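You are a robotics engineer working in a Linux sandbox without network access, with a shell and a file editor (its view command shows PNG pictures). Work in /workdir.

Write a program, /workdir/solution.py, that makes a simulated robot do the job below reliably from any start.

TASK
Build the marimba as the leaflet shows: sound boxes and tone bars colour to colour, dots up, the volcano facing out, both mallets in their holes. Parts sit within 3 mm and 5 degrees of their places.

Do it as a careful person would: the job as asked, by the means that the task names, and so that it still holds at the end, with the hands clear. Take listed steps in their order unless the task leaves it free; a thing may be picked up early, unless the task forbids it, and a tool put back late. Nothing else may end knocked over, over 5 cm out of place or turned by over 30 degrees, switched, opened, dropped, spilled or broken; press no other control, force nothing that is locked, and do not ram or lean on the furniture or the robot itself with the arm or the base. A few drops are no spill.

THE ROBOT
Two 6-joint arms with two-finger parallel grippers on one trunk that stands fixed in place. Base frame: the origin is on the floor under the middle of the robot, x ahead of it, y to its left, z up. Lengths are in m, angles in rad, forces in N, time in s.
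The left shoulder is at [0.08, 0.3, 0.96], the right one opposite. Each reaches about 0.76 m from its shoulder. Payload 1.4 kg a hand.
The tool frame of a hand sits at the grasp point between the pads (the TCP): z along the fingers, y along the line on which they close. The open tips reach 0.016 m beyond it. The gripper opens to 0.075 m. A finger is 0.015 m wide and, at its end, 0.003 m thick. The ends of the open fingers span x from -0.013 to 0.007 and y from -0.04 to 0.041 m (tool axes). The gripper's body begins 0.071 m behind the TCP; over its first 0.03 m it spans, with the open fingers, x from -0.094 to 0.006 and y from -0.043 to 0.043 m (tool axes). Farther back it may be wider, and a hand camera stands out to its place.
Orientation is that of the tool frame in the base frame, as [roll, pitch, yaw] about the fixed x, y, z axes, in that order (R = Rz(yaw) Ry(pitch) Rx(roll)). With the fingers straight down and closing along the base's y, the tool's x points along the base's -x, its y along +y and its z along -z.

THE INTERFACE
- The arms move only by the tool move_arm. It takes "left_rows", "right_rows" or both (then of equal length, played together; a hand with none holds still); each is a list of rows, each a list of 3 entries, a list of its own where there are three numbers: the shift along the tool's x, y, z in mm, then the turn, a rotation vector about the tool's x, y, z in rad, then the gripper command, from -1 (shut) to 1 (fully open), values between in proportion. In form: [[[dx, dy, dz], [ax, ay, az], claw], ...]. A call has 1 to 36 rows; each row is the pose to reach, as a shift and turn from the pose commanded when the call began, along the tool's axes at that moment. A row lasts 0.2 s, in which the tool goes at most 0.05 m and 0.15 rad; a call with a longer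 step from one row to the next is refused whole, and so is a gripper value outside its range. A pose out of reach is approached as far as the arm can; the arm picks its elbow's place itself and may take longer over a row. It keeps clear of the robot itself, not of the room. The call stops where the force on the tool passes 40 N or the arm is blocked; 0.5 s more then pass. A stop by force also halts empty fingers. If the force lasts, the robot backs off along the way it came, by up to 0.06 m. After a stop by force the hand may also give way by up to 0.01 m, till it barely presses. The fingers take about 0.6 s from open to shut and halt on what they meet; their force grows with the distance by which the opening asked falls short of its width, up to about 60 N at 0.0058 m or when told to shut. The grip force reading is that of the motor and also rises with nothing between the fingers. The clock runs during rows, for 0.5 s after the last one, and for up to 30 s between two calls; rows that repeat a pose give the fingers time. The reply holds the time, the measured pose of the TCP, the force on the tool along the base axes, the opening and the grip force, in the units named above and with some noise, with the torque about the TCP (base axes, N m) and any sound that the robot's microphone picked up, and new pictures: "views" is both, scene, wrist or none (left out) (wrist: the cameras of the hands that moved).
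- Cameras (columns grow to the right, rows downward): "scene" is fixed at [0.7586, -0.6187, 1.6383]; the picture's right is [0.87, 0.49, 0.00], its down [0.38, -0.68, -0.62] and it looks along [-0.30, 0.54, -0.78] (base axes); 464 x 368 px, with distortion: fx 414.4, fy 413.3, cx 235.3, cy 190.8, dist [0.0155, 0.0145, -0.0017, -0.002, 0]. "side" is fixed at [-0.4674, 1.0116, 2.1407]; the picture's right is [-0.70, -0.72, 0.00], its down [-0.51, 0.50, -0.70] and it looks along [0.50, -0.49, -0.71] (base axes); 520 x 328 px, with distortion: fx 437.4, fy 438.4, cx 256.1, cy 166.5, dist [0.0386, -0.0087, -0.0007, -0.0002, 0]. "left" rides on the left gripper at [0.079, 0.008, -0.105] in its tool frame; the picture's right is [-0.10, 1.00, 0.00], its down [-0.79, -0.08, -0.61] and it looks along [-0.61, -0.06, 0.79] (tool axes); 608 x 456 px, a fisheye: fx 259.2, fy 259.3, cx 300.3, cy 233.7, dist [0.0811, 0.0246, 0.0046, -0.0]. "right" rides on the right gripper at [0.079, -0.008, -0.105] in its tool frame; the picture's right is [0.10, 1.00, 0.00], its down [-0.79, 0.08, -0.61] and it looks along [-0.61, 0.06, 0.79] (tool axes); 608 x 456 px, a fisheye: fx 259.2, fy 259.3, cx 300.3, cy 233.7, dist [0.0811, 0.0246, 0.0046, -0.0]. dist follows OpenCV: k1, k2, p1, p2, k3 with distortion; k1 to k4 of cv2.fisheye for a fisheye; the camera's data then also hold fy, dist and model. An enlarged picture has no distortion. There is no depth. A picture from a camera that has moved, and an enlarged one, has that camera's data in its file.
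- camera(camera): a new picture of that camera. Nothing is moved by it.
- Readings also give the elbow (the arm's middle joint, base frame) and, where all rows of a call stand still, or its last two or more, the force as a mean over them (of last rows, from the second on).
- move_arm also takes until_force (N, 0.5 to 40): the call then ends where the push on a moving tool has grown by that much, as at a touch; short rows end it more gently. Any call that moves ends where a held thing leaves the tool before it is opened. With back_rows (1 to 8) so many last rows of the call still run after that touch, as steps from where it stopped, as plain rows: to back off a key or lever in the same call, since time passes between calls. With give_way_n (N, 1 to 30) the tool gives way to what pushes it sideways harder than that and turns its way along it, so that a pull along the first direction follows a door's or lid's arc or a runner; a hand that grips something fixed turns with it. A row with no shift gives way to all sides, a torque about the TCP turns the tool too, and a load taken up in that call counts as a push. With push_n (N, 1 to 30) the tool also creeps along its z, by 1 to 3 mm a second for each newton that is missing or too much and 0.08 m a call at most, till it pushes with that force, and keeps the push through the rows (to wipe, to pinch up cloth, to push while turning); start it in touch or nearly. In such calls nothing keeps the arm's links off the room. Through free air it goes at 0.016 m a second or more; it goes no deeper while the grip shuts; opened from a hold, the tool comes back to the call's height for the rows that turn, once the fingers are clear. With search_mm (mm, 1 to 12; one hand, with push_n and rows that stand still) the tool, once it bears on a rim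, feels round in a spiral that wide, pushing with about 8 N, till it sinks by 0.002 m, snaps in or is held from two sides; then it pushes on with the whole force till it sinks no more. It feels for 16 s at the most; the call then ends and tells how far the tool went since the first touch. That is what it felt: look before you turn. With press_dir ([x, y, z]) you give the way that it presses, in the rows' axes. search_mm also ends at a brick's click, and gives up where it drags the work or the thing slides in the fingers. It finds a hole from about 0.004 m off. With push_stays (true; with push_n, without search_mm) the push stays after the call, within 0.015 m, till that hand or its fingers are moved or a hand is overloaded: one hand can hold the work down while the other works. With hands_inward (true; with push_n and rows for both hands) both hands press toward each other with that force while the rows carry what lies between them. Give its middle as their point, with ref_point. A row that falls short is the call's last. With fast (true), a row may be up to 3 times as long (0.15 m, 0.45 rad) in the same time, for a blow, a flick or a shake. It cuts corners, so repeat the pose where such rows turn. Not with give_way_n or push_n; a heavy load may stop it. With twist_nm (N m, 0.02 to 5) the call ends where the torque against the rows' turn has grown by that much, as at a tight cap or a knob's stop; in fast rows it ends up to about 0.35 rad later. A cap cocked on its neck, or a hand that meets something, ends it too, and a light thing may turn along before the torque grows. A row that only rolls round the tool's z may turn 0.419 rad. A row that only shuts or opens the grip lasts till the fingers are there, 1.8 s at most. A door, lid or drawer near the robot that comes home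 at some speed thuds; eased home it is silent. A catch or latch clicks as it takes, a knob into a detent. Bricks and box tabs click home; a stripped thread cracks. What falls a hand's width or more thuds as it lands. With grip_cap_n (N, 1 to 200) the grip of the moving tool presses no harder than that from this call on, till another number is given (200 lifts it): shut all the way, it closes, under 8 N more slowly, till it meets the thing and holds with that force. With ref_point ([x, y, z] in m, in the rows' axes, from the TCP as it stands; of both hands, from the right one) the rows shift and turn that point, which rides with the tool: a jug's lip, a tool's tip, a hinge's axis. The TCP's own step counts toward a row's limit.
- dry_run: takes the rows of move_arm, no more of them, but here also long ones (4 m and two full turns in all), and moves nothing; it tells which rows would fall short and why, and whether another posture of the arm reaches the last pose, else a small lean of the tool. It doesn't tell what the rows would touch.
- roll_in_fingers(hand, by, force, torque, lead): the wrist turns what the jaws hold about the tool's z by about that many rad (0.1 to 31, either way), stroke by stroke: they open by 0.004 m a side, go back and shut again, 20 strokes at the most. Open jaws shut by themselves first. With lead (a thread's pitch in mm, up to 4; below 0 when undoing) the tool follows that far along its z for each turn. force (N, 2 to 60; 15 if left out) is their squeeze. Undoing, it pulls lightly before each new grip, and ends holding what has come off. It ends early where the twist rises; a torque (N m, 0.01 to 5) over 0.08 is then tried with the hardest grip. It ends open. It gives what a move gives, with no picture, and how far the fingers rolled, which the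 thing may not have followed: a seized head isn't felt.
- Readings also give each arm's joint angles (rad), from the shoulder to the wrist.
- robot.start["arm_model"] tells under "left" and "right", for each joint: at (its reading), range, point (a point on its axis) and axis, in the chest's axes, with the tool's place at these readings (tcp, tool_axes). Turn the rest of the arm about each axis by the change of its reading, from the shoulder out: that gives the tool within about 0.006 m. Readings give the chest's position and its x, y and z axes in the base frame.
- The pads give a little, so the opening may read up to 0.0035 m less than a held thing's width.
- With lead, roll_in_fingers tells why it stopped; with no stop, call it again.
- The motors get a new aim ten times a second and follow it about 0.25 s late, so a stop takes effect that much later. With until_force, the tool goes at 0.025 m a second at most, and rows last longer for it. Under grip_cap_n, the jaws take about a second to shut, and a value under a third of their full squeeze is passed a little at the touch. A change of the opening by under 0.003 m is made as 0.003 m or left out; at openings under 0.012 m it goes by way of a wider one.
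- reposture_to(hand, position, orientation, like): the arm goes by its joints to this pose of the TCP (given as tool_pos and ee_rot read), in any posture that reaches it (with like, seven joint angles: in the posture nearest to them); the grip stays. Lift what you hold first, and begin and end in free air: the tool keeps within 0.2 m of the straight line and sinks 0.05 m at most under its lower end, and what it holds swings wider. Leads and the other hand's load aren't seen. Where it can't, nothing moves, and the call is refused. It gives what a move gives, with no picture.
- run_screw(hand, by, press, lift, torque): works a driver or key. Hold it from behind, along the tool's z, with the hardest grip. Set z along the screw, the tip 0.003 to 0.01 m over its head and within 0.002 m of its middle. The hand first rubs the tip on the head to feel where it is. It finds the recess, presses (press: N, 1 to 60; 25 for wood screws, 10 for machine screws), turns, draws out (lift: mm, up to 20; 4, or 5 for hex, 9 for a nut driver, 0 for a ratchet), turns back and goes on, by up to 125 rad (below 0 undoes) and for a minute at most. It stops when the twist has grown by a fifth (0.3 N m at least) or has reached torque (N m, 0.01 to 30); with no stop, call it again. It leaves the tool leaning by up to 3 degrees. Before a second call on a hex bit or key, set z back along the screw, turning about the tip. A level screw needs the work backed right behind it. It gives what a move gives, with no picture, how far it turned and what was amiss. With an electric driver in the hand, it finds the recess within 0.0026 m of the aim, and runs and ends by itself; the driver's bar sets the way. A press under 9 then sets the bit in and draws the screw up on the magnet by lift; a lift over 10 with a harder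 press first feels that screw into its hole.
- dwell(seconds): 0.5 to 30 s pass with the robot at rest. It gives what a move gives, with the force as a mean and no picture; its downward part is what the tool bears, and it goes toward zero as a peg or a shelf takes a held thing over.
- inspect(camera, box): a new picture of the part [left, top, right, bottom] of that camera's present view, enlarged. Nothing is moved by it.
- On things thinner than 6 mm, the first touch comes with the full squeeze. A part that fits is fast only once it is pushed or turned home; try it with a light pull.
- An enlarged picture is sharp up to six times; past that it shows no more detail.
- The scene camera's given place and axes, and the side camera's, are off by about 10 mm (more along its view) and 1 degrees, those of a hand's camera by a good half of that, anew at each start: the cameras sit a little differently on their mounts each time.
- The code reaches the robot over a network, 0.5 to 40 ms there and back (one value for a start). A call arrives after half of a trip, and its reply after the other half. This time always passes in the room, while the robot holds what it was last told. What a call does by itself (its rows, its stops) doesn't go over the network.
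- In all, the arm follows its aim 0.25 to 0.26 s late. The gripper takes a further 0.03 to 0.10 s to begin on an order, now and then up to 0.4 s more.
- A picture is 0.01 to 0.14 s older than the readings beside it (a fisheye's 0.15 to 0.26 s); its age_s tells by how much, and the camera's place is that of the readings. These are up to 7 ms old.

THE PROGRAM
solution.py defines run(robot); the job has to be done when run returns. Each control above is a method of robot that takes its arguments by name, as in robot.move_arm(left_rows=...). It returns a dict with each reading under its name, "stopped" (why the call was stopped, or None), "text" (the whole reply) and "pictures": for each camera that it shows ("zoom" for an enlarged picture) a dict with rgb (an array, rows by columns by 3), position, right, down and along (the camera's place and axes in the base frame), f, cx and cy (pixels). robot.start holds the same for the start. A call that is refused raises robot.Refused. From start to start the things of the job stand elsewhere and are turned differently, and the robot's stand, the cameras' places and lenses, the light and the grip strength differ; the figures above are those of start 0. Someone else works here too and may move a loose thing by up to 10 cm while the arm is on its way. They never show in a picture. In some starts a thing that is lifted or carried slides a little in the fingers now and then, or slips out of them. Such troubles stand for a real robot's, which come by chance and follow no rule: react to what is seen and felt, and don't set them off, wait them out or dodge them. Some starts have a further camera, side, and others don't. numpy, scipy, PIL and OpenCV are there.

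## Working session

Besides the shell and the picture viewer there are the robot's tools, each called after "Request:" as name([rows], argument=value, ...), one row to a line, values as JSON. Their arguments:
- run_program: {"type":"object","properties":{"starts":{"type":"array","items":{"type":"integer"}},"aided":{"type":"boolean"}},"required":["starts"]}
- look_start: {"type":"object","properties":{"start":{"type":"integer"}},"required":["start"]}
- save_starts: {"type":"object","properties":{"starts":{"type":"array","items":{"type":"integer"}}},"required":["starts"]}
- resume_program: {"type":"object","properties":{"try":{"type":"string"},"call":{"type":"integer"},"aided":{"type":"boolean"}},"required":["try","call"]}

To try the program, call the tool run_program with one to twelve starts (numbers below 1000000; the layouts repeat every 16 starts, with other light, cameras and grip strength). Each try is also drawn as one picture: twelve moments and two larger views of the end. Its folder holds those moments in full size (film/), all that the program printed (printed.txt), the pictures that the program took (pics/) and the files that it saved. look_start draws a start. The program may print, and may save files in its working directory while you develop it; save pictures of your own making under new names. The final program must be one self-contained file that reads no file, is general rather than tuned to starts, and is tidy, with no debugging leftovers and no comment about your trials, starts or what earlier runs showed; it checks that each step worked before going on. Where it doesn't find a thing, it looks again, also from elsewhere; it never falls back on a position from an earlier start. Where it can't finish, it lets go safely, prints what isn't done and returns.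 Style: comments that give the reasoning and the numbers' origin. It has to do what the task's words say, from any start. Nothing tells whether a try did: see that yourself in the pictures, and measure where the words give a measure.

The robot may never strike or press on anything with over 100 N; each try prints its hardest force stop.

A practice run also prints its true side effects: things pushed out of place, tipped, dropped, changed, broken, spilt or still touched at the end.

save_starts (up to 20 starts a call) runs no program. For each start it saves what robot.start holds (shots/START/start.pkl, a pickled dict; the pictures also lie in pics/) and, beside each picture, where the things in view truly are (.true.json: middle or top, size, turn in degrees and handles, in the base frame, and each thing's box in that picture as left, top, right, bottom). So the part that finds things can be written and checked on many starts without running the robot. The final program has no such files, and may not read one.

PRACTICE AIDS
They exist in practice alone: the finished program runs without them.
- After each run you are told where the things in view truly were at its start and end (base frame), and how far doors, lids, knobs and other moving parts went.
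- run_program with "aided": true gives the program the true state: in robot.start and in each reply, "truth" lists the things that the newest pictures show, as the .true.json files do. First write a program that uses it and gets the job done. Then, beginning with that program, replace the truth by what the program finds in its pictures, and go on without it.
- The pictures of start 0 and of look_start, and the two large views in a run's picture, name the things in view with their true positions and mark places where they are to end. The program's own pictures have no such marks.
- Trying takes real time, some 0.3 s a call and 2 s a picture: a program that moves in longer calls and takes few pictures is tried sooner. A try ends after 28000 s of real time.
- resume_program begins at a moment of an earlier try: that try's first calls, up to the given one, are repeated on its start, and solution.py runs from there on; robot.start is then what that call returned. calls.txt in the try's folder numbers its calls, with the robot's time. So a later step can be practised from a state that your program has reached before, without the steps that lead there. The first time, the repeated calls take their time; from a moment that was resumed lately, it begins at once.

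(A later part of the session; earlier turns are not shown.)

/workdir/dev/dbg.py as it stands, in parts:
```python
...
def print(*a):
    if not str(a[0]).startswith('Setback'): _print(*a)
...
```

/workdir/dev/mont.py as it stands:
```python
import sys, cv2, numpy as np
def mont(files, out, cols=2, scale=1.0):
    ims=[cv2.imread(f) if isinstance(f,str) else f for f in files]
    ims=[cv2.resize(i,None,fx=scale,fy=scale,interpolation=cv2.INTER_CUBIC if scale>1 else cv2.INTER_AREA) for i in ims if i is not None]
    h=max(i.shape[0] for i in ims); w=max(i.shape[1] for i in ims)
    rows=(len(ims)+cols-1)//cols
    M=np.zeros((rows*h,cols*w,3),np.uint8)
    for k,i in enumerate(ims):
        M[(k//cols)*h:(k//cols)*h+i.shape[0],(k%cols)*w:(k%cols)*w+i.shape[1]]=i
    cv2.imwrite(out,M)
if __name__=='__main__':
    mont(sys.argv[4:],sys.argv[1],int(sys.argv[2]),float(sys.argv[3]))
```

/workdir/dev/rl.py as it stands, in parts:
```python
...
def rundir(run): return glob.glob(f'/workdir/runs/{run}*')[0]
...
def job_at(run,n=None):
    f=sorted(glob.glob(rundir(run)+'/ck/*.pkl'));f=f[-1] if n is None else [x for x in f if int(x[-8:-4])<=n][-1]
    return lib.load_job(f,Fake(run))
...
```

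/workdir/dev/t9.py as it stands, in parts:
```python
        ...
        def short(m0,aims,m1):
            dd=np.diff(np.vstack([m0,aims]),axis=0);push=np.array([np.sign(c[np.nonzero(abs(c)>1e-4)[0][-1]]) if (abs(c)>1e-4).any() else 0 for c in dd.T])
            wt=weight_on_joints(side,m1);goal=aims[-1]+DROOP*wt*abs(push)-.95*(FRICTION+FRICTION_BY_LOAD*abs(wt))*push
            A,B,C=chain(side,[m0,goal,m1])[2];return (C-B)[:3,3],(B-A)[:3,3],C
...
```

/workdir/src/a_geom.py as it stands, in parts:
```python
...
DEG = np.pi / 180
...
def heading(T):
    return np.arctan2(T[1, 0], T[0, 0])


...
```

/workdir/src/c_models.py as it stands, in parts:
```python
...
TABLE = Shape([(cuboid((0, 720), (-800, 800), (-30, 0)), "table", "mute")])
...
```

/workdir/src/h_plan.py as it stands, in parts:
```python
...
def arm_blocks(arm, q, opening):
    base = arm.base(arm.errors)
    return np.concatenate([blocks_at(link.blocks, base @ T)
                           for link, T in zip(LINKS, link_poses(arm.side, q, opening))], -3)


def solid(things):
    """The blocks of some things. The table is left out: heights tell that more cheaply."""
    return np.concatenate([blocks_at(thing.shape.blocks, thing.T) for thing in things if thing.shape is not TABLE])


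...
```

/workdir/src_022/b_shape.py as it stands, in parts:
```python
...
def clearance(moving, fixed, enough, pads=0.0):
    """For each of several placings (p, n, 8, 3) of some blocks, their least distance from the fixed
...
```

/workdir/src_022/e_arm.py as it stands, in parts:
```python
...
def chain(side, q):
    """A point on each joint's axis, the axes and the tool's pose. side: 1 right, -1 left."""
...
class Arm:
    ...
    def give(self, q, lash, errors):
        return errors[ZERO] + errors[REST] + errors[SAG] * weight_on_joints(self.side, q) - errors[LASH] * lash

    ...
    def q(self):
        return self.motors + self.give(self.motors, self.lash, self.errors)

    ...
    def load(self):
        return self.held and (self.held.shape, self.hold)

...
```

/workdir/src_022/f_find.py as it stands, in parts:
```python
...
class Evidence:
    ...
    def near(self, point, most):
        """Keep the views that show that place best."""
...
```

```bash
cd /workdir/dev; export OMP_NUM_THREADS=1; cat > q6.py <<'E'
from rl import *
job=job_at('023_start86',409);w=job.world;M=pickle.load(open(rundir('023_start86')+'/moves.pkl','rb'))
for n,t in w.things.items(): print(n,(t.centre*1000).round(),round(heading(t.T)/DEG))
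for n,side,m0,a0,aims,m1,held,fn in M:
    if 407<=n<=423:
        arm=w.arms['right' if side==1 else 'left'];q=m1+arm.give(m1,np.zeros(6),arm.errors);B=arm_blocks(arm,q[None],.048)[0];near=[]
        for t in w.scene:
            if t.shape is TABLE or t is arm.held: continue
            d=clearance(B[:,None],solid([t]),.08)
            if d.min()<.07: near.append(f'{lib.short(t.name)}#{d.argmin()}:{d.min()*1000:.0f}')
        print(n,fn,len(aims),'q',q.round(2).tolist(),'aim-read',np.round((aims[-1]-m1)*1000).astype(int),*near)
        print('    ',(chain(1,q)[0]*1000).round().astype(int).tolist(), (chain(1,q)[2][:3,3]*1000).round())
E
python q6.py; python mont.py ../v/m.png 2 1 ../runs/023_start86/film/06_527s.png ../runs/023_start86/film/07_727s.png
```

```text
trunk [  52.   -3. 1150.] 0
table [605.   0. 725.] 0
frame [519. -45. 820.] -90
leaflet [ 818. -389.  872.] -88
rack [326. -44. 765.] -90
green box [521. -10. 827.] -91
teal box [ 665. -191.  754.] 67
blue box [402. 136. 754.] -44
purple box [ 521. -148.  839.] 89
red box [521. 126. 818.] 90
orange box [521.  81. 821.] 90
green bar [ 362. -422.  746.] 177
teal bar [436. 360. 746.] -174
blue bar [ 573. -514.  746.] -161
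purple bar [ 289. -383.  746.] 171
pink bar [365. 309. 746.] -1
yellow bar [312. 377. 746.] -180
red bar [527. 352. 746.] 21
orange bar [ 425. -408.  746.] 3
stand [679. 330. 752.] 96
panel [677. 329. 781.] -84
first mallet [327. 178. 846.] -90
second mallet [ 325. -266.  846.] -90
pink box [ 521. -195.  842.] -90
yellow box [521.  35. 825.] -90
408 follow 28 q [0.05, 1.26, 0.59, 0.89, 0.82, -0.95] aim-read [  9  43 -45 -21 -15  33] frame#7:3 tealB#0:41 purpleB#7:66 secondM#19:52 pinkB#7:46
     [[60, -300, 960], [80, -299, 960], [331, -286, 1041], [583, -272, 1032], [612, -271, 964], [612, -271, 964]] [ 642. -182.  820.]
409 follow 4 q [0.03, 1.23, 0.46, 0.99, 0.83, -0.98] aim-read [ -6 -39  39  -7  16 -11] frame#6:30 secondM#19:58 pinkB#7:62
     [[60, -300, 960], [80, -299, 960], [329, -291, 1048], [579, -283, 1077], [612, -282, 1011], [612, -282, 1011]] [ 653. -195.  868.]
410 follow 4 q [0.06, 1.29, 0.56, 0.87, 0.82, -0.93] aim-read [  7  10 -16 -10 -15  17] frame#7:2 tealB#0:32 purpleB#7:67 secondM#19:45 pinkB#7:49
     [[60, -300, 960], [80, -299, 960], [333, -285, 1032], [585, -271, 1023], [615, -269, 955], [615, -269, 955]] [ 645. -180.  811.]
412 follow 6 q [0.05, 1.26, 0.53, 0.91, 0.82, -0.93] aim-read [  1 -26 -23   8   0  15] frame#6:15 tealB#0:61 secondM#19:53 pinkB#7:52
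     [[60, -300, 960], [80, -299, 960], [331, -286, 1041], [583, -272, 1048], [615, -271, 981], [615, -271, 981]] [ 650. -181.  839.]
414 follow 4 q [0.04, 1.3, 0.51, 0.89, 0.82, -0.96] aim-read [ -7  41 -38  37 -19 -13] frame#7:13 tealB#4:45 secondM#19:44 pinkB#7:59
     [[60, -300, 960], [80, -299, 960], [334, -290, 1031], [586, -281, 1033], [618, -280, 966], [618, -280, 966]] [ 655. -191.  823.]
417 follow 8 q [0.05, 1.32, 0.44, 0.85, 0.82, -1.05] aim-read [ -7  81  72   0 -21 124] frame#7:30 leaflet#0:59 tealB#4:55 secondM#19:40
     [[60, -300, 960], [80, -299, 960], [335, -286, 1026], [587, -274, 1039], [624, -272, 975], [624, -272, 975]] [ 676. -185.  837.]
418 follow 4 q [0.06, 1.18, 0.52, 0.73, 0.83, -1.2] aim-read [  7  36 -58  35  13 -13] trunk#19:70 secondM#19:69
     [[60, -300, 960], [80, -299, 960], [324, -284, 1061], [574, -269, 1088], [622, -266, 1032], [622, -266, 1032]] [ 704. -180.  908.]
419 follow 5 q [0.02, 1.29, 0.47, 0.93, 0.81, -0.97] aim-read [ -7  35  -9  35 -14  15] frame#6:22 tealB#4:61 secondM#19:46 pinkB#7:62
     [[60, -300, 960], [80, -300, 960], [333, -294, 1034], [585, -288, 1048], [618, -287, 982], [618, -287, 982]] [ 657. -197.  840.]
421 follow 5 q [0.03, 1.32, 0.49, 0.96, 0.8, -0.97] aim-read [ 0  5  7 11  2  0] frame#7:3 tealB#0:36 secondM#19:40 pinkB#7:53
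     [[60, -300, 960], [80, -299, 960], [335, -293, 1026], [588, -286, 1028], [615, -286, 959], [615, -286, 959]] [ 644. -196.  815.]
422 follow 8 q [0.03, 1.26, 0.5, 0.9, 0.81, -1.03] aim-read [  9 -39   6 -32  19 -14] frame#6:27 tealB#4:66 secondM#19:52 pinkB#7:66
     [[60, -300, 960], [80, -299, 960], [331, -291, 1040], [583, -282, 1052], [618, -281, 987], [618, -281, 987]] [ 663. -192.  846.]
423 follow 31 q [0.05, 1.19, 0.86, 0.66, 1.18, 1.73] aim-read [  7  30  13 -25  17  19] frame#3:10 leaflet#4:61 tealB#0:21 purpleB#3:58 secondM#19:66 pinkB#8:56
     [[60, -300, 960], [80, -299, 960], [325, -288, 1058], [570, -276, 997], [600, -275, 930], [600, -275, 930]] [ 659. -169.  807.]
```

View /workdir/v/m.png

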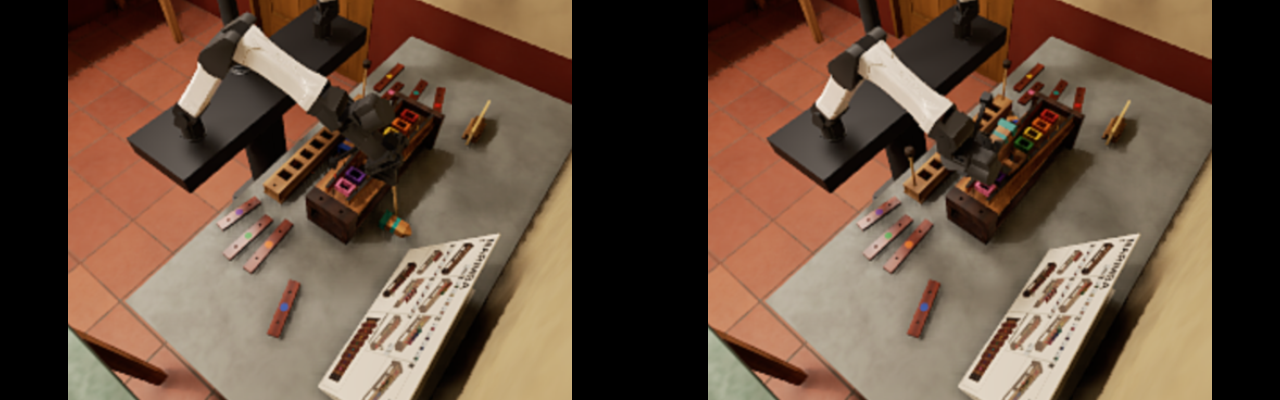

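```bash
cd /workdir; sed -n 1,330p src/g_world.py
```

```text
# ======================================================================================
# The world as the program knows it
# ======================================================================================

BAR_NAMES, BOX_NAMES = [f"{colour} bar" for colour in COLOURS], [f"{colour} box" for colour in COLOURS]
MALLET_NAMES = ["first mallet", "second mallet"]
# Each loose part with the paint that gives it away. The plainest colours come first, since a part
# that is found no longer misleads the search for the others.
PARTS = {names[k]: (shapes[k], COLOURS[k]) for names, shapes in ((BOX_NAMES, BOXES), (BAR_NAMES, BARS))
         for k in (3, 4, 5, 6, 7, 2, 0, 1)}
PARTS.update({"panel": (PANEL, "pine"), **{name: (MALLET, "head") for name in MALLET_NAMES}})

# Where each part belongs, in the frame's axes. A collar rests on the deck and a bar on the rails.
SEATS = {name: seat(slot_x(k), 0, DECK + 20 - box_length(k) / 2) for k, name in enumerate(BOX_NAMES)}
SEATS["panel"] = seat(0, -81.3, SILL + 33.5)
SEATS.update({name: seat(slot_x(k), 0, RAIL + 7.7) for k, name in enumerate(BAR_NAMES)})
SEATS.update({name: seat(222, y, MALLET_FOOT) for name, y in zip(MALLET_NAMES, (32, -32))})
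RACK_HOLES = [seat(x, 0, RACK_FLOOR) for x in (-222, 222)]

# Joint angles, the same for either arm: out of the way at the side, and a round of outlooks that
# keep the hand above everything and between them show the arm's half of the table from all sides.
HOME = np.array([-0.9, -0.1, 1.6, 1.4, 1.57, 0])
OUTLOOKS = np.array([[-0.05, 0.04, 1.73, 1.22, 1.99, -0.78], [-0.21, 0.33, 1.3, 1.11, 1.53, -1.38],
                     [0.06, 0.38, 1.2, 1.22, 1.34, -1.66], [0.42, 0.62, 1.1, 0.91, 1.89, -1.96],
                     [0.72, 0.49, 1.23, 1.44, 2.0, -1.96], [0.88, 0.2, 1.57, 1.3, 1.79, -1.96],
                     [0.08, -0.22, 1.97, 0.93, 1.31, -0.48], [0.32, -0.16, 1.86, 1.04, 1.19, 1.1],
                     [-0.54, -0.18, 2.07, 1.44, 0.95, 0.67]])
PAST_FINGERS = [110, 45, 490, 300]      # the part of a hand camera's picture that the hand leaves free
WORK_AREA = np.array([[0.13, -0.66], [0.87, 0.66]])
LYING = TABLE_TOP + 0.033               # the middle of a part on the table is lower, in the rack or the stand higher
GOOD_MATCH = 0.5                        # right poses reach 0.6 to 0.9, wrong ones stay under 0.4
LEAST_GAIN = 0.5                        # in log odds; a part that is put where another is known to be gains nothing


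def table_gains(views):
    """Gains for a camera's red, green and blue that make the bare table mid grey."""
    colours = []
    for view in views:
        pixels = grid(*(np.arange(4, side - 4, 8) for side in view.size))
        rays = view.rays(pixels)
        x, y, _ = (view.eye + rays * ((TABLE_TOP - view.eye[2]) / np.minimum(rays[:, 2:], -1e-3))).T
        bare = (x > 0.3) & (x < 0.85) & (np.abs(y) < 0.6) & (trace(view.eye, rays, view.riders + view.others)[1] < 0)
        colours.append(view.raw[tuple(pixels[bare].astype(int).T[::-1])])
    colours = np.vstack(colours).astype(float)
    colours = colours[(colours.min(1) > 0.62 * colours.max(1)) & (colours[:, 1] > 60)]
    shadow, paper = np.percentile(colours[:, 1], (30, 75))
    return PAINTS["table"] / np.median(colours[(colours[:, 1] >= shadow) & (colours[:, 1] <= paper)], 0)


def places_within(low, high):
    """Points at which a coloured patch of a part may be: on the table, in the rack or on the frame."""
    low, high = np.maximum(low, WORK_AREA[0]), np.minimum(high, WORK_AREA[1])
    heights = TABLE_TOP + MM * np.array([12, 27, 45, 65, 85, 105, 125, 145, 165, 185])
    return grid(np.arange(low[0], high[0], 0.009), np.arange(low[1], high[1], 0.009), heights)


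class World:
    """The frame's first found pose defines the base frame; the arms' error models take up the rest."""

    def __init__(self, robot):
        self.robot = robot
        self.arms = {name: Arm(robot, name) for name in ("left", "right")}
        self.things = {"trunk": Thing("trunk", TRUNK, np.eye(4)), "table": Thing("table", TABLE, shift((0.14, 0, TABLE_TOP)))}
        self.gains, self.mounts = {}, {}        # each camera's white balance, and the fixed ones' true poses
        self.seated, self.suspects, self.missed = set(), set(), set()
        self.attempt, self.failures = None, []  # a thing, and the tool's pose in its axes: now, and where that went wrong

    def __getitem__(self, name):
        return self.things[name]

    @property
    def scene(self):
        return list(self.things.values())

    def other(self, arm):
        return self.arms["left" if arm.name == "right" else "right"]

    def holder(self, thing):
        return next((arm for arm in self.arms.values() if arm.held is thing), None)

    def group(self, thing):
        """A thing, and those that go along when it slides: what is fitted to it or stands in it."""
        if thing.name == "frame":
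            return [thing] + [self[name] for name in self.seated]
        riders = [other for other in self.scene if other.name in PARTS and not self.holder(other) and thing.name in ("rack", "stand")]
        return [thing] + [other for other in riders if other.centre[2] > LYING
                          and (np.abs(spot(inv(thing.T), other.centre)) < thing.shape.high - 0.012)[:2].all()]

    def slide(self, thing, T):
        change = T @ inv(thing.T)
        change = pose(rz(heading(change)), change[:3, 3])       # made exact, or rounding errors would feed on themselves
        for member in self.group(thing):
            member.T = change @ member.T

    @contextlib.contextmanager
    def supposing(self, thing, T):
        before = [(member, member.T) for member in self.group(thing)]
        self.slide(thing, T)
        yield
        for member, T in before:
            member.T = T

    def is_home(self, name):
        """Whether a part sits in its seat, to within what the task allows."""
        if name not in self.things or self.holder(self[name]):
            return False
        thing, home = self[name], self["frame"].T @ SEATS[name]
        R = home[:3, :3].T @ thing.T[:3, :3]
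        along = 1 if name in MALLET_NAMES else R[0, 0] if name == "panel" else abs(R[0, 0])
        return norm(thing.centre - spot(home, thing.shape.middle)) < 3 * MM and min(along, R[2, 2]) > np.cos(5 * DEG)

    def shunning(self, thing, tools):
        """A price for poses of the tool, in a thing's axes, that are like those that failed on it."""
        unlike = [norm(traits(tools) - traits(tool)) for failed, tool in self.failures if failed.name == thing.name]
        return sum((1.5 * np.exp(-far ** 2 / 4) for far in unlike), np.zeros(len(tools)))

    def space(self, arm, without=(), other=None):
        """What is in an arm's way; `other` is a posture to reckon the other arm in."""
        mate = self.other(arm)
        links = mate.links(mate.q if other is None else other, mate.width)
        for link in links if mate.held and other is None else ():
            link.T = mate.held.T @ inv(mate.tool @ mate.hold) @ link.T     # the hand is where its load was seen
        things = [thing for thing in self.scene if thing is not arm.held and thing not in without]
        return Space(arm, things + links, self["table"].T[0, 3])

    def travel(self, arm, q, opening=None):
        """Nearly all such moves end within 9 mm. Otherwise the count of the commanded pose is off, or something is in the way."""
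        q, opening = np.clip(q, arm.lowest, arm.highest), arm.opening if opening is None else opening
        goal = arm.tool_at(q)
        try:
            rows = Route(self.space(arm), arm.q, q, arm.width if arm.held else opening, arm.load).rows()
            arm.trail = [arm.q]
            arm.follow(rows, opening)
            if gap(arm.tool, goal)[0] > 9 * MM:
                arm.start_afresh()
                arm.glide(goal)
            if gap(arm.tool, goal)[0] > 15 * MM:
                raise Setback(f"the {arm.name} arm has met something")
        except Setback:
            self.retrace(arm)
            raise

    def retrace(self, arm):
        """Go back a little the way that the arm came, into the open if that isn't far."""
        space, trail = self.space(arm), np.array(arm.trail)
        trail = trail[norm((trail - arm.q) * LEVERS).argmin()::-1]
        far = norm((trail - arm.q) * LEVERS)
        room = np.minimum(space.room(trail, arm.width), space.load_room(trail, arm.load) if arm.held else 1)
        arm.follow(trail[:leading((far < 0.03) | (room < 5 * MM) & (far < 0.2)) + 1])

    def back_out(self, arm):
        """Leave a tight place by the best straight way."""
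        space = self.space(arm)
        room = min(space.room(arm.q[None], arm.width)[0], space.load_room(arm.q[None], arm.load)[0] if arm.held else 1)
        way = room < 2 * MM and space.way_out(arm.tool, arm.width, arm.load)
        if way:
            arm.glide(shift(way.direction * way.length) @ arm.tool)

    def park(self, arm):
        """After a handover the other hand may hem this one in, and then has to make way first."""
        if np.abs(arm.q - HOME).max() < 0.1:
            return
        try:
            self.travel(arm, HOME)
        except Setback:
            if gap(arm.tool, self.other(arm).tool)[0] > 0.25:
                raise
            self.travel(self.other(arm), OUTLOOKS[1])
            self.travel(arm, HOME)

    # ---- pictures

    def picture(self, camera, box):
        reply = self.robot.inspect(camera=camera, box=[int(side) for side in box])
        postures = {name: (arm.motors, arm.lash, arm.width) for name, arm in self.arms.items()}
        view = View(reply["pictures"]["zoom"], camera, postures, self.gains.get(camera, 1))
        view.T = self.mounts.get(camera, view.T)
        return self.put_arms(view)

    def put_arms(self, view):
        """Tell a view where the robot's links were when it was taken."""
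        view.riders, view.others = [], []
        for name, (motors, lash, width) in view.postures.items():
            arm = self.arms[name]
            links = arm.links(motors + arm.give(motors, lash, arm.errors), width)
            if name == view.camera:
                view.T, view.riders = links[2].T @ arm.lens, links[:3]
            else:
                view.others += links
        return view

    def freedom_of(self, view, on_hand=False):
        basis = self.arms[view.camera].expect(view, on_hand)
        freedom = Freedom([self.put_arms(view)], view.T)
        freedom.basis, freedom.members = basis, [view] if on_hand else freedom.members
        return freedom

    def tiles(self, camera):
        """The work area as a fixed camera sees it, in pictures about half a metre wide."""
        whole = View(self.robot.start["pictures"][camera])
        corners = whole.project(grid((0.17, 0.87), (-0.6, 0.6), (TABLE_TOP, TABLE_TOP + 0.06)))[0]
        low, high = np.maximum(corners.min(0), 0), np.minimum(corners.max(0), whole.size)
        counts = np.maximum(np.round((high - low) * norm(whole.eye - [0.5, 0, TABLE_TOP]) / (0.5 * whole.f)), 1)
        step = (high - low) / counts
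        return [self.picture(camera, np.r_[np.maximum(low + k * step - 6, 0), np.minimum(low + (k + 1) * step + 6, whole.size)])
                for k in grid(*map(np.arange, counts))]

    def close_ups(self, point, reach=0.12):
        """Pictures of a place by those fixed cameras that have a clear sight of some of it."""
        views, links = [], [link for arm in self.arms.values() for link in arm.links(arm.q, arm.width)]
        for camera, T in self.mounts.items():
            whole, points = View(self.robot.start["pictures"][camera]), point + grid(*[(-0.04, 0, 0.04)] * 2, [0])
            whole.T = T
            (pixel, depth), sight = whole.project(point), points - whole.eye
            if whole.holds(pixel, 10) and (trace(whole.eye, unit(sight), links)[0] > norm(sight)).mean() > 0.3:
                half = max(reach * whole.f / depth, whole.size[0] / 12)
                views.append(self.picture(camera, np.r_[np.maximum(pixel - half, 0), np.minimum(pixel + half, whole.size)]))
        return views

    def survey(self):
        """Pictures of the whole table, by the fixed cameras and from the arms' outlooks. A low hand rises first."""
        for arm in self.arms.values():
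            if arm.tool[2, 3] < 1:
                rise = shift(np.outer(np.linspace(0, 1.02 - arm.tool[2, 3], 6)[1:], UP)) @ arm.tool
                arm.follow(np.clip(arm.solve(rise)[0], arm.lowest, arm.highest))
        for arm in self.arms.values():
            self.park(arm)
        views = [view for camera in ("scene", "side") if camera in self.robot.start["pictures"] for view in self.tiles(camera)]
        for arm in self.arms.values():
            for q in OUTLOOKS:
                self.travel(arm, q, FULL_OPENING)
                views.append(self.picture(arm.name, PAST_FINGERS))
            self.park(arm)
        return views

    # ---- the first look round

    def take_stock(self, views):
        """Find the frame, calibrate the cameras on it, then find everything else."""
        cameras = {view.camera: [other for other in views if other.camera == view.camera] for view in views}
        for camera, own in cameras.items():
            self.gains[camera] = table_gains(own)
            for view in own:
                view.balance(self.gains[camera])
        self.find_frame(cameras)
        views = []
        for camera, own in cameras.items():
            views += self.calibrate(self.arms[camera], own) if camera in self.arms else self.register(own)
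        for view in views:
            if view.camera not in self.arms:
                self.put_arms(view)
        self["trunk"].T = shift(np.mean([arm.errors[BASE][:3] for arm in self.arms.values()], 0))
        self.find_edge(views)
        self.find_furniture(views)
        self.find_parts(PARTS, views, places_within(*WORK_AREA), (2, 4, 8))
        for arm in self.arms.values():
            for view in cameras[arm.name][::3]:
                self.find_fingers(arm, view)
        return views

    def find_frame(self, cameras):
        """Colours from all sides place it roughly. Then single pictures, each fitted to the edges by
        itself since no camera's pose is known well yet, vote on which end is which and where it is."""
        evidence, frame = Evidence(sum(cameras.values(), []), self.scene), Thing("frame", FRAME, None)
        poses = flat_poses(np.arange(0.3, 0.8, 0.025), np.arange(-0.35, 0.36, 0.025), np.arange(0, 360, 9) * DEG)
        guesses = np.array(flat_guesses(evidence, FRAME, poses, 6, 0.015))
        frame.T = guess = guesses[evidence.score(FRAME, guesses, 1000)[0].argmax()]
        self.things["frame"], votes = frame, []
        voters = [view for camera, own in cameras.items() for view in self.by_frame_seen(own)[:3 if camera in self.arms else 1]]
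        for frame.T in (guess, guess @ shift(FRAME.middle) @ HALF_TURN @ shift(-FRAME.middle)):
            votes.append([])
            for view in voters:
                eye, freedom = view.T, Freedom([view], shift(frame.centre), 0.014, (0.03, 0.03, 0.045))
                fit_roughly([view], [frame], self.scene, [freedom], 1500, 10)
                fit([view], [frame], self.scene, [freedom])
                agreement, count = match([view], frame, self.scene)
                if agreement > GOOD_MATCH and count > 80:
                    votes[-1].append((agreement - GOOD_MATCH, eye @ inv(view.T) @ frame.T))
                view.T = eye
                self.put_arms(view)
        votes = max(votes, key=lambda votes: sum(weight for weight, _ in votes))
        if not votes:
            raise Setback("the frame isn't in sight")
        mean = sum(weight * T for weight, T in votes)
        frame.T = flat_poses(*mean[:2, 3:] / mean[3, 3], [heading(mean)])[0]

    def by_frame_seen(self, views):
        return sorted(views, key=lambda view: -(~Edges(view, [self["frame"]], self.scene).plain).sum())

    def register(self, views):
        """Correct a fixed camera's pose (given to about 10 mm and 1 degree) by the frame's edges."""
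        frame, freedom = self["frame"], Freedom(views, views[0].T, 0.012, 0.018)
        fit_roughly(views, [frame], self.scene, [freedom], 1500, 10)
        fit(views, [frame], self.scene, [freedom])
        if match(views, frame, self.scene)[0] < GOOD_MATCH + 0.05:
            return []
        self.mounts[views[0].camera] = views[0].T
        return views

    def calibrate(self, arm, views):
        """Learn an arm's errors from its pictures of the frame, those that show the most of it first."""
        frame, left = self["frame"], self.by_frame_seen(views)
        for view in left + left:
            if view in left:
                freedoms = [self.freedom_of(view)]
                if norm(freedoms[0].basis[3:]).max() > 0.012:
                    fit_roughly([view], [frame], self.scene, freedoms, 1500, 10)
                fit([view], [frame], self.scene, freedoms)
                covariance = fit_finely([view], [frame], self.scene, freedoms, (3, 2))
                agreement, count = match([view], frame, self.scene)
                if agreement > GOOD_MATCH and count > 40:
                    arm.learn(freedoms[0].moved, covariance)
                    left.remove(view)
        if len(left) > len(views) - 3:
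            raise Setback(f"the {arm.name} hand's camera can't be matched to the frame")
        for view in left:
            self.freedom_of(view)
        return views

    def find_fingers(self, arm, view):
        """The fingers in a hand camera's picture tell how that camera sits on the hand."""
        freedom = self.freedom_of(view, on_hand=True)
        covariance = fit([view], view.riders[:2], self.scene, [freedom])
        TRACE('fingers', view, freedom.basis @ freedom.moved, [match([view], finger, self.scene) for finger in view.riders[:2]])
        if min(match([view], finger, self.scene)[0] for finger in view.riders[:2]) > GOOD_MATCH:
            arm.learn(freedom.moved, covariance)

    def find_edge(self, views):
        """The table begins where the grey share of a line across the room rises most above that of all nearer lines.
        It may begin at the very trunk, so two lines of floor, which passes for grey at a tenth of its points, are put first."""
```

```bash
cd /workdir; grep -n "panel" runs/023_start84/log.txt | cut -c1-250 | sed -n 1,90p
```

```text
3:[52 t74 r295] part 4 panel 3.56 0.87 [661.7 475.  780.4]
397:[692 t1055 r1911] DO | panel L5.3h
399:[694 t1062 r1919] look l 1 eye [ 0.7 -0.1  1.7 -2.6 -3.  -0.4] frame 0.78/73 0.2; redb 0.11/153 1.0; stand 0.25/43 0.2; panel 0.62/45 0.4 
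404:[704 t1075 r1933] reached panel miss 8.7 room 1.8 open 16 off(tool) [-7.5  3.2 -2. ] q [-0.57, 1.37, 0.59, 0.52, 0.45, -0.74]
405:[706 t1079 r1936] SETBACK the fingers don't get round the panel
406:[711 t1090 r1950] look l 1 eye [-0.2 -0.1 -0.1 -1.   1.4  0.3] frame 0.67/107 0.1 SUS {'panel'}
407:[713 t1092 r1955] look l 1 eye [-0.1  0.1 -0.2  0.4  1.1  0.5] frame 0.84/136 0.1 SUS {'panel'}
409:[716 t1105 r1969] look r 1 eye [-0.  -0.1 -0.  -0.4  0.2 -0.4] frame 0.83/368 0.1 SUS {'panel'}
410:[716 t1105 r1970] part 2 panel 4.29 0.87 [691.7 486.6 779.8]
412:[716 t1105 r1970] reviewed ['panel'] near missing []
413:[716 t1105 r1970] DO | panel L6.9h
414:[719 t1119 r1987] look l 1 eye [ 0.5 -0.1  0.7  0.1 -1.6 -0.6] frame 0.82/80 0.1; panel 0.67/43 0.1 
416:[721 t1121 r1991] look l 1 eye [ 0.1 -0.4  0.6 -1.6 -0.4 -0.7] frame 0.79/80 0.0; panel 0.74/49 0.4 
422:[732 t1136 r2006] reached panel miss 8.1 room 1.7 open 16 off(tool) [-7.   3.  -1.9] q [-0.55, 1.43, 0.49, 0.52, 0.46, -0.67]
423:[734 t1140 r2009] SETBACK the fingers don't get round the panel
424:[739 t1150 r2023] look l 1 eye [-0.2 -0.1 -0.  -0.7  0.9  0.2] frame 0.69/110 0.1 SUS {'panel'}
425:[741 t1153 r2026] look l 1 eye [-0.1  0.2  0.1  0.5  0.2  0.5] frame 0.82/133 0.0 SUS {'panel'}
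426:[744 t1165 r2040] look r 1 eye [ 0.1 -0.   0.2  0.  -0.9 -0.1] frame 0.83/368 0.0 SUS {'panel'}
427:[744 t1165 r2041] part 2 panel 4.39 0.88 [691.7 486.7 779.6]
429:[744 t1165 r2041] reviewed ['panel'] near missing []
430:[744 t1165 r2042] DO | panel L7.7h
431:[747 t1179 r2054] look l 1 eye [ 0.3  0.   0.3  0.2 -0.5  0.2] frame 0.84/79 0.2; panel 0.70/42 0.3 
436:[757 t1194 r2066] SETBACK the fingers don't get round the panel
437:[762 t1204 r2078] look l 1 eye [-0.2 -0.1  0.  -0.6  0.2  0.7] frame 0.69/106 0.1 SUS {'panel'}
438:[764 t1207 r2083] look l 1 eye [-0.2  0.2 -0.   1.   1.2  0.6] frame 0.82/138 0.0 SUS {'panel'}
439:[767 t1220 r2094] look r 1 eye [-0.1 -0.2 -0.2 -0.2  0.9 -0.8] frame 0.83/367 0.2 SUS {'panel'}
440:[767 t1220 r2095] part 2 panel 4.34 0.87 [691.9 486.8 779.6]
442:[767 t1220 r2095] reviewed ['panel'] near missing []
454:[785 t1246 r2127] DO | panel L2.4
455:[787 t1252 r2133] doubt panel 0.51/78 colour 1.58
456:[787 t1252 r2133] look l 1 eye [-0.  -0.1  0.  -0.5 -0.   0.4] frame 0.73/104 0.1; panel 0.51/78 0.7 
458:[791 t1258 r2137] reached panel miss 1.5 room 5.0 open 20 off(tool) [-1.  -1.1  0.5] q [-0.43, 1.08, 0.98, 0.6, 1.08, -0.94]
461:[794 t1261 r2142] look l 1 eye [-0.1 -0.2 -0.4  0.1  0.9 -0.4] frame 0.71/102 0.1; panel 0.80/27 1.5 
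464:[796 t1269 r2155] look l 1 eye [ 0.4  0.2  0.4  0.4 -1.4  1.9] frame 0.65/255 0.1; blueB 0.35/85; pinkB 0.10/30; panel 0.83/26 0.1 
466:[799 t1279 r2173] doubt panel 0.52/129 colour 1.08
467:[799 t1279 r2173] look r 1 eye [-0.4  0.2 -0.4 -0.9  2.4  1.4] frame 0.81/395 0.2; panel 0.52/129 1.0 
469:[803 t1285 r2182] reached panel miss 2.0 room 5.0 open 20 off(tool) [ 0.9 -0.  -1.5] q [0.59, 0.28, 1.48, 1.16, 1.3, -1.69]
471:[806 t1290 r2188] SETBACK the jaws don't hold the panel as planned
472:[809 t1291 r2193] in hand panel [np.float64(0.54), np.float64(0.22), np.float64(0.21), np.float64(0.13), np.float64(0.14)]
474:[813 t1303 r2211] look l 1 eye [-0.3 -0.3 -0.1 -0.5  1.4 -1.5] frame 0.55/305 0.3; blueB 0.40/82; pinkB 0.15/30; panel 0.83/26 0.1 
476:[816 t1313 r2226] doubt panel 0.51/110 colour 0.94
477:[816 t1313 r2226] look r 1 eye [ 0.1  0.1  0.   0.2 -0.7  0.1] frame 0.85/396 0.2; panel 0.51/110 1.9 
479:[816 t1313 r2226] SETBACK from close by the panel lies otherwise
481:[821 t1325 r2245] look l 1 eye [-0.2 -0.2 -0.  -0.3  0.7 -0.9] frame 0.56/295 0.3; blueB 0.37/84; pinkB 0.16/31; panel 0.84/26 0.0 
483:[824 t1335 r2263] doubt panel 0.53/111 colour 1.24
484:[824 t1335 r2263] look r 1 eye [ 0.   0.1 -0.  -0.  -0.1  0.6] frame 0.85/394 0.2; panel 0.53/111 2.4 
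486:[824 t1335 r2263] SETBACK from close by the panel lies otherwise
488:[829 t1347 r2283] look l 1 eye [-0.2  0.  -0.1  0.2  0.7 -0.3] frame 0.55/298 0.1; blueB 0.36/84; pinkB 0.13/30; panel 0.83/27 0.1 
491:[832 t1357 r2298] doubt panel 0.53/107 colour 1.25
492:[832 t1357 r2298] look r 1 eye [-0.1  0.1 -0.2 -0.   0.6  0.6] frame 0.84/398 0.1; panel 0.53/107 1.6 
494:[832 t1357 r2298] SETBACK from close by the panel lies otherwise
497:[837 t1370 r2317] look l 1 eye [ 0.2 -0.   0.2 -0.7 -0.4  0.5] frame 0.54/294 0.1; blueB 0.35/87; pinkB 0.15/30; panel 0.84/26 0.1 
500:[840 t1380 r2334] doubt panel 0.54/118 colour 1.22
501:[840 t1380 r2334] look r 1 eye [-0.  -0.1 -0.2 -0.9  0.5 -0.1] frame 0.85/394 0.1; rack 0.50/225 0.3; panel 0.54/118 2.5 
503:[840 t1380 r2334] SETBACK from close by the panel lies otherwise
506:[845 t1392 r2356] look l 1 eye [-0.1 -0.  -0.2  0.3  0.6 -0.4] frame 0.52/290 0.2; blueB 0.33/87; pinkB 0.10/31; panel 0.84/28 0.1 
509:[848 t1402 r2380] doubt panel 0.54/115 colour 0.47
510:[848 t1402 r2380] look r 1 eye [-0.1  0.2 -0.   1.1  0.3  0.3] frame 0.85/396 0.1; panel 0.54/115 1.8 
512:[848 t1402 r2380] SETBACK from close by the panel lies otherwise
515:[853 t1414 r2408] look l 1 eye [-0.3  0.2 -0.5  1.9  1.7 -0.3] frame 0.51/288 0.1; blueB 0.36/87; pinkB 0.09/31; panel 0.85/27 0.0 
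518:[856 t1424 r2431] doubt panel 0.51/114 colour 1.18
519:[856 t1424 r2431] look r 1 eye [ 0.1 -0.1  0.1  0.1 -0.4 -0.4] frame 0.84/397 0.2; panel 0.51/114 2.1 
521:[856 t1424 r2431] SETBACK from close by the panel lies otherwise
523:[861 t1436 r2454] look l 1 eye [-0.1 -0.2 -0.  -0.1  0.3 -0.9] frame 0.56/288 0.4; blueB 0.36/87; pinkB 0.08/31; panel 0.85/27 0.0 
526:[864 t1446 r2475] doubt panel 0.50/109 colour 1.26
527:[864 t1446 r2475] look r 1 eye [ 0.   0.1 -0.1 -0.2  0.3  0.7] frame 0.84/400 0.2; panel 0.50/109 2.0 
529:[866 t1449 r2481] doubt panel 0.52/116 colour 0.83
530:[866 t1449 r2481] look r 1 eye [-0.   0.3 -0.3 -0.4  0.8  1.3] frame 0.83/378 0.2; panel 0.52/116 1.1 
532:[870 t1455 r2492] reached panel miss 0.9 room 5.0 open 20 off(tool) [-0.5  0.8 -0.2] q [0.52, 0.41, 1.22, 1.38, 1.47, -1.69]
534:[873 t1459 r2496] SETBACK the jaws don't hold the panel as planned
535:[876 t1460 r2501] in hand panel [np.float64(0.58), np.float64(0.26), np.float64(0.6), np.float64(0.08), np.float64(0.1)]
537:[880 t1476 r2521] look l 1 eye [-0.2  0.1 -0.   1.4  0.7  0.4] frame 0.81/336 0.1; blueB 0.50/38; panel 0.82/34 1.5 
539:[884 t1478 r2532] look l 3 eye [ 0.2 -0.4  0.2 -0.7 -2.2 -1. ] frame 0.79/1118 0.2; panel 0.78/372 2.3 
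542:[889 t1482 r2543] look l 3 eye [-0.2  0.4 -0.2  1.   0.4  1.1] frame 0.79/1138 0.3; panel 0.79/366 0.5 
546:[897 t1490 r2560] look l 3 eye [-0.1  0.3 -0.7  1.4  0.5  0.8] frame 0.82/1064 0.1; panel 0.87/256 0.2 
549:[902 t1495 r2572] look l 3 eye [ 0.4 -0.4 -0.1 -0.2 -2.7 -1.5] frame 0.84/1148 0.3; panel 0.92/277 1.4 
551:[902 t1495 r2572] put panel [-0.2  1.1  0.3] 0.2deg
686:[1126 t1825 r3141] look r 1 eye [-0.   0.3  0.1  1.2 -1.   0.6] frame 0.72/264 0.2; blueb 0.83/95 0.3; panel 0.06/44 
688:[1130 t1827 r3147] look r 3 eye [-0.1  0.1 -0.6 -0.2  0.7  0.5] frame 0.76/631 0.2; rack 0.41/117 0.8; greenb 0.50/130; tealb 0.47/142; blueb 0.70/240 0.3; yellowb 0.41/142; orangeb 0.40/150; panel 0.37/122 
691:[1136 t1832 r3157] look r 3 eye [ 0.  -0.2 -0.2 -1.7 -0.4  0.6] frame 0.78/631 0.0; rack 0.40/110 0.1; greenb 0.49/127; blueb 0.69/238 0.0; yellowb 0.40/142; orangeb 0.40/151; panel 0.47/111 
811:[1304 t2089 r3568] final panel 0.88 0.96 True
818:[1306 t2102 r3580] END | redB R4.7h H p1.4 | orangeB L5.3h H p1.1 | yellowB R5.8h H p0.5 | RAKE secondM L1.7 | push* greenB L(-69,108) | push* greenB L(-47,-23) | push* greenB L(-0,16) lay | BACK | greenB L6.0hh H H p0.4 | tealB R5.7h H p1.0 | bl
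```

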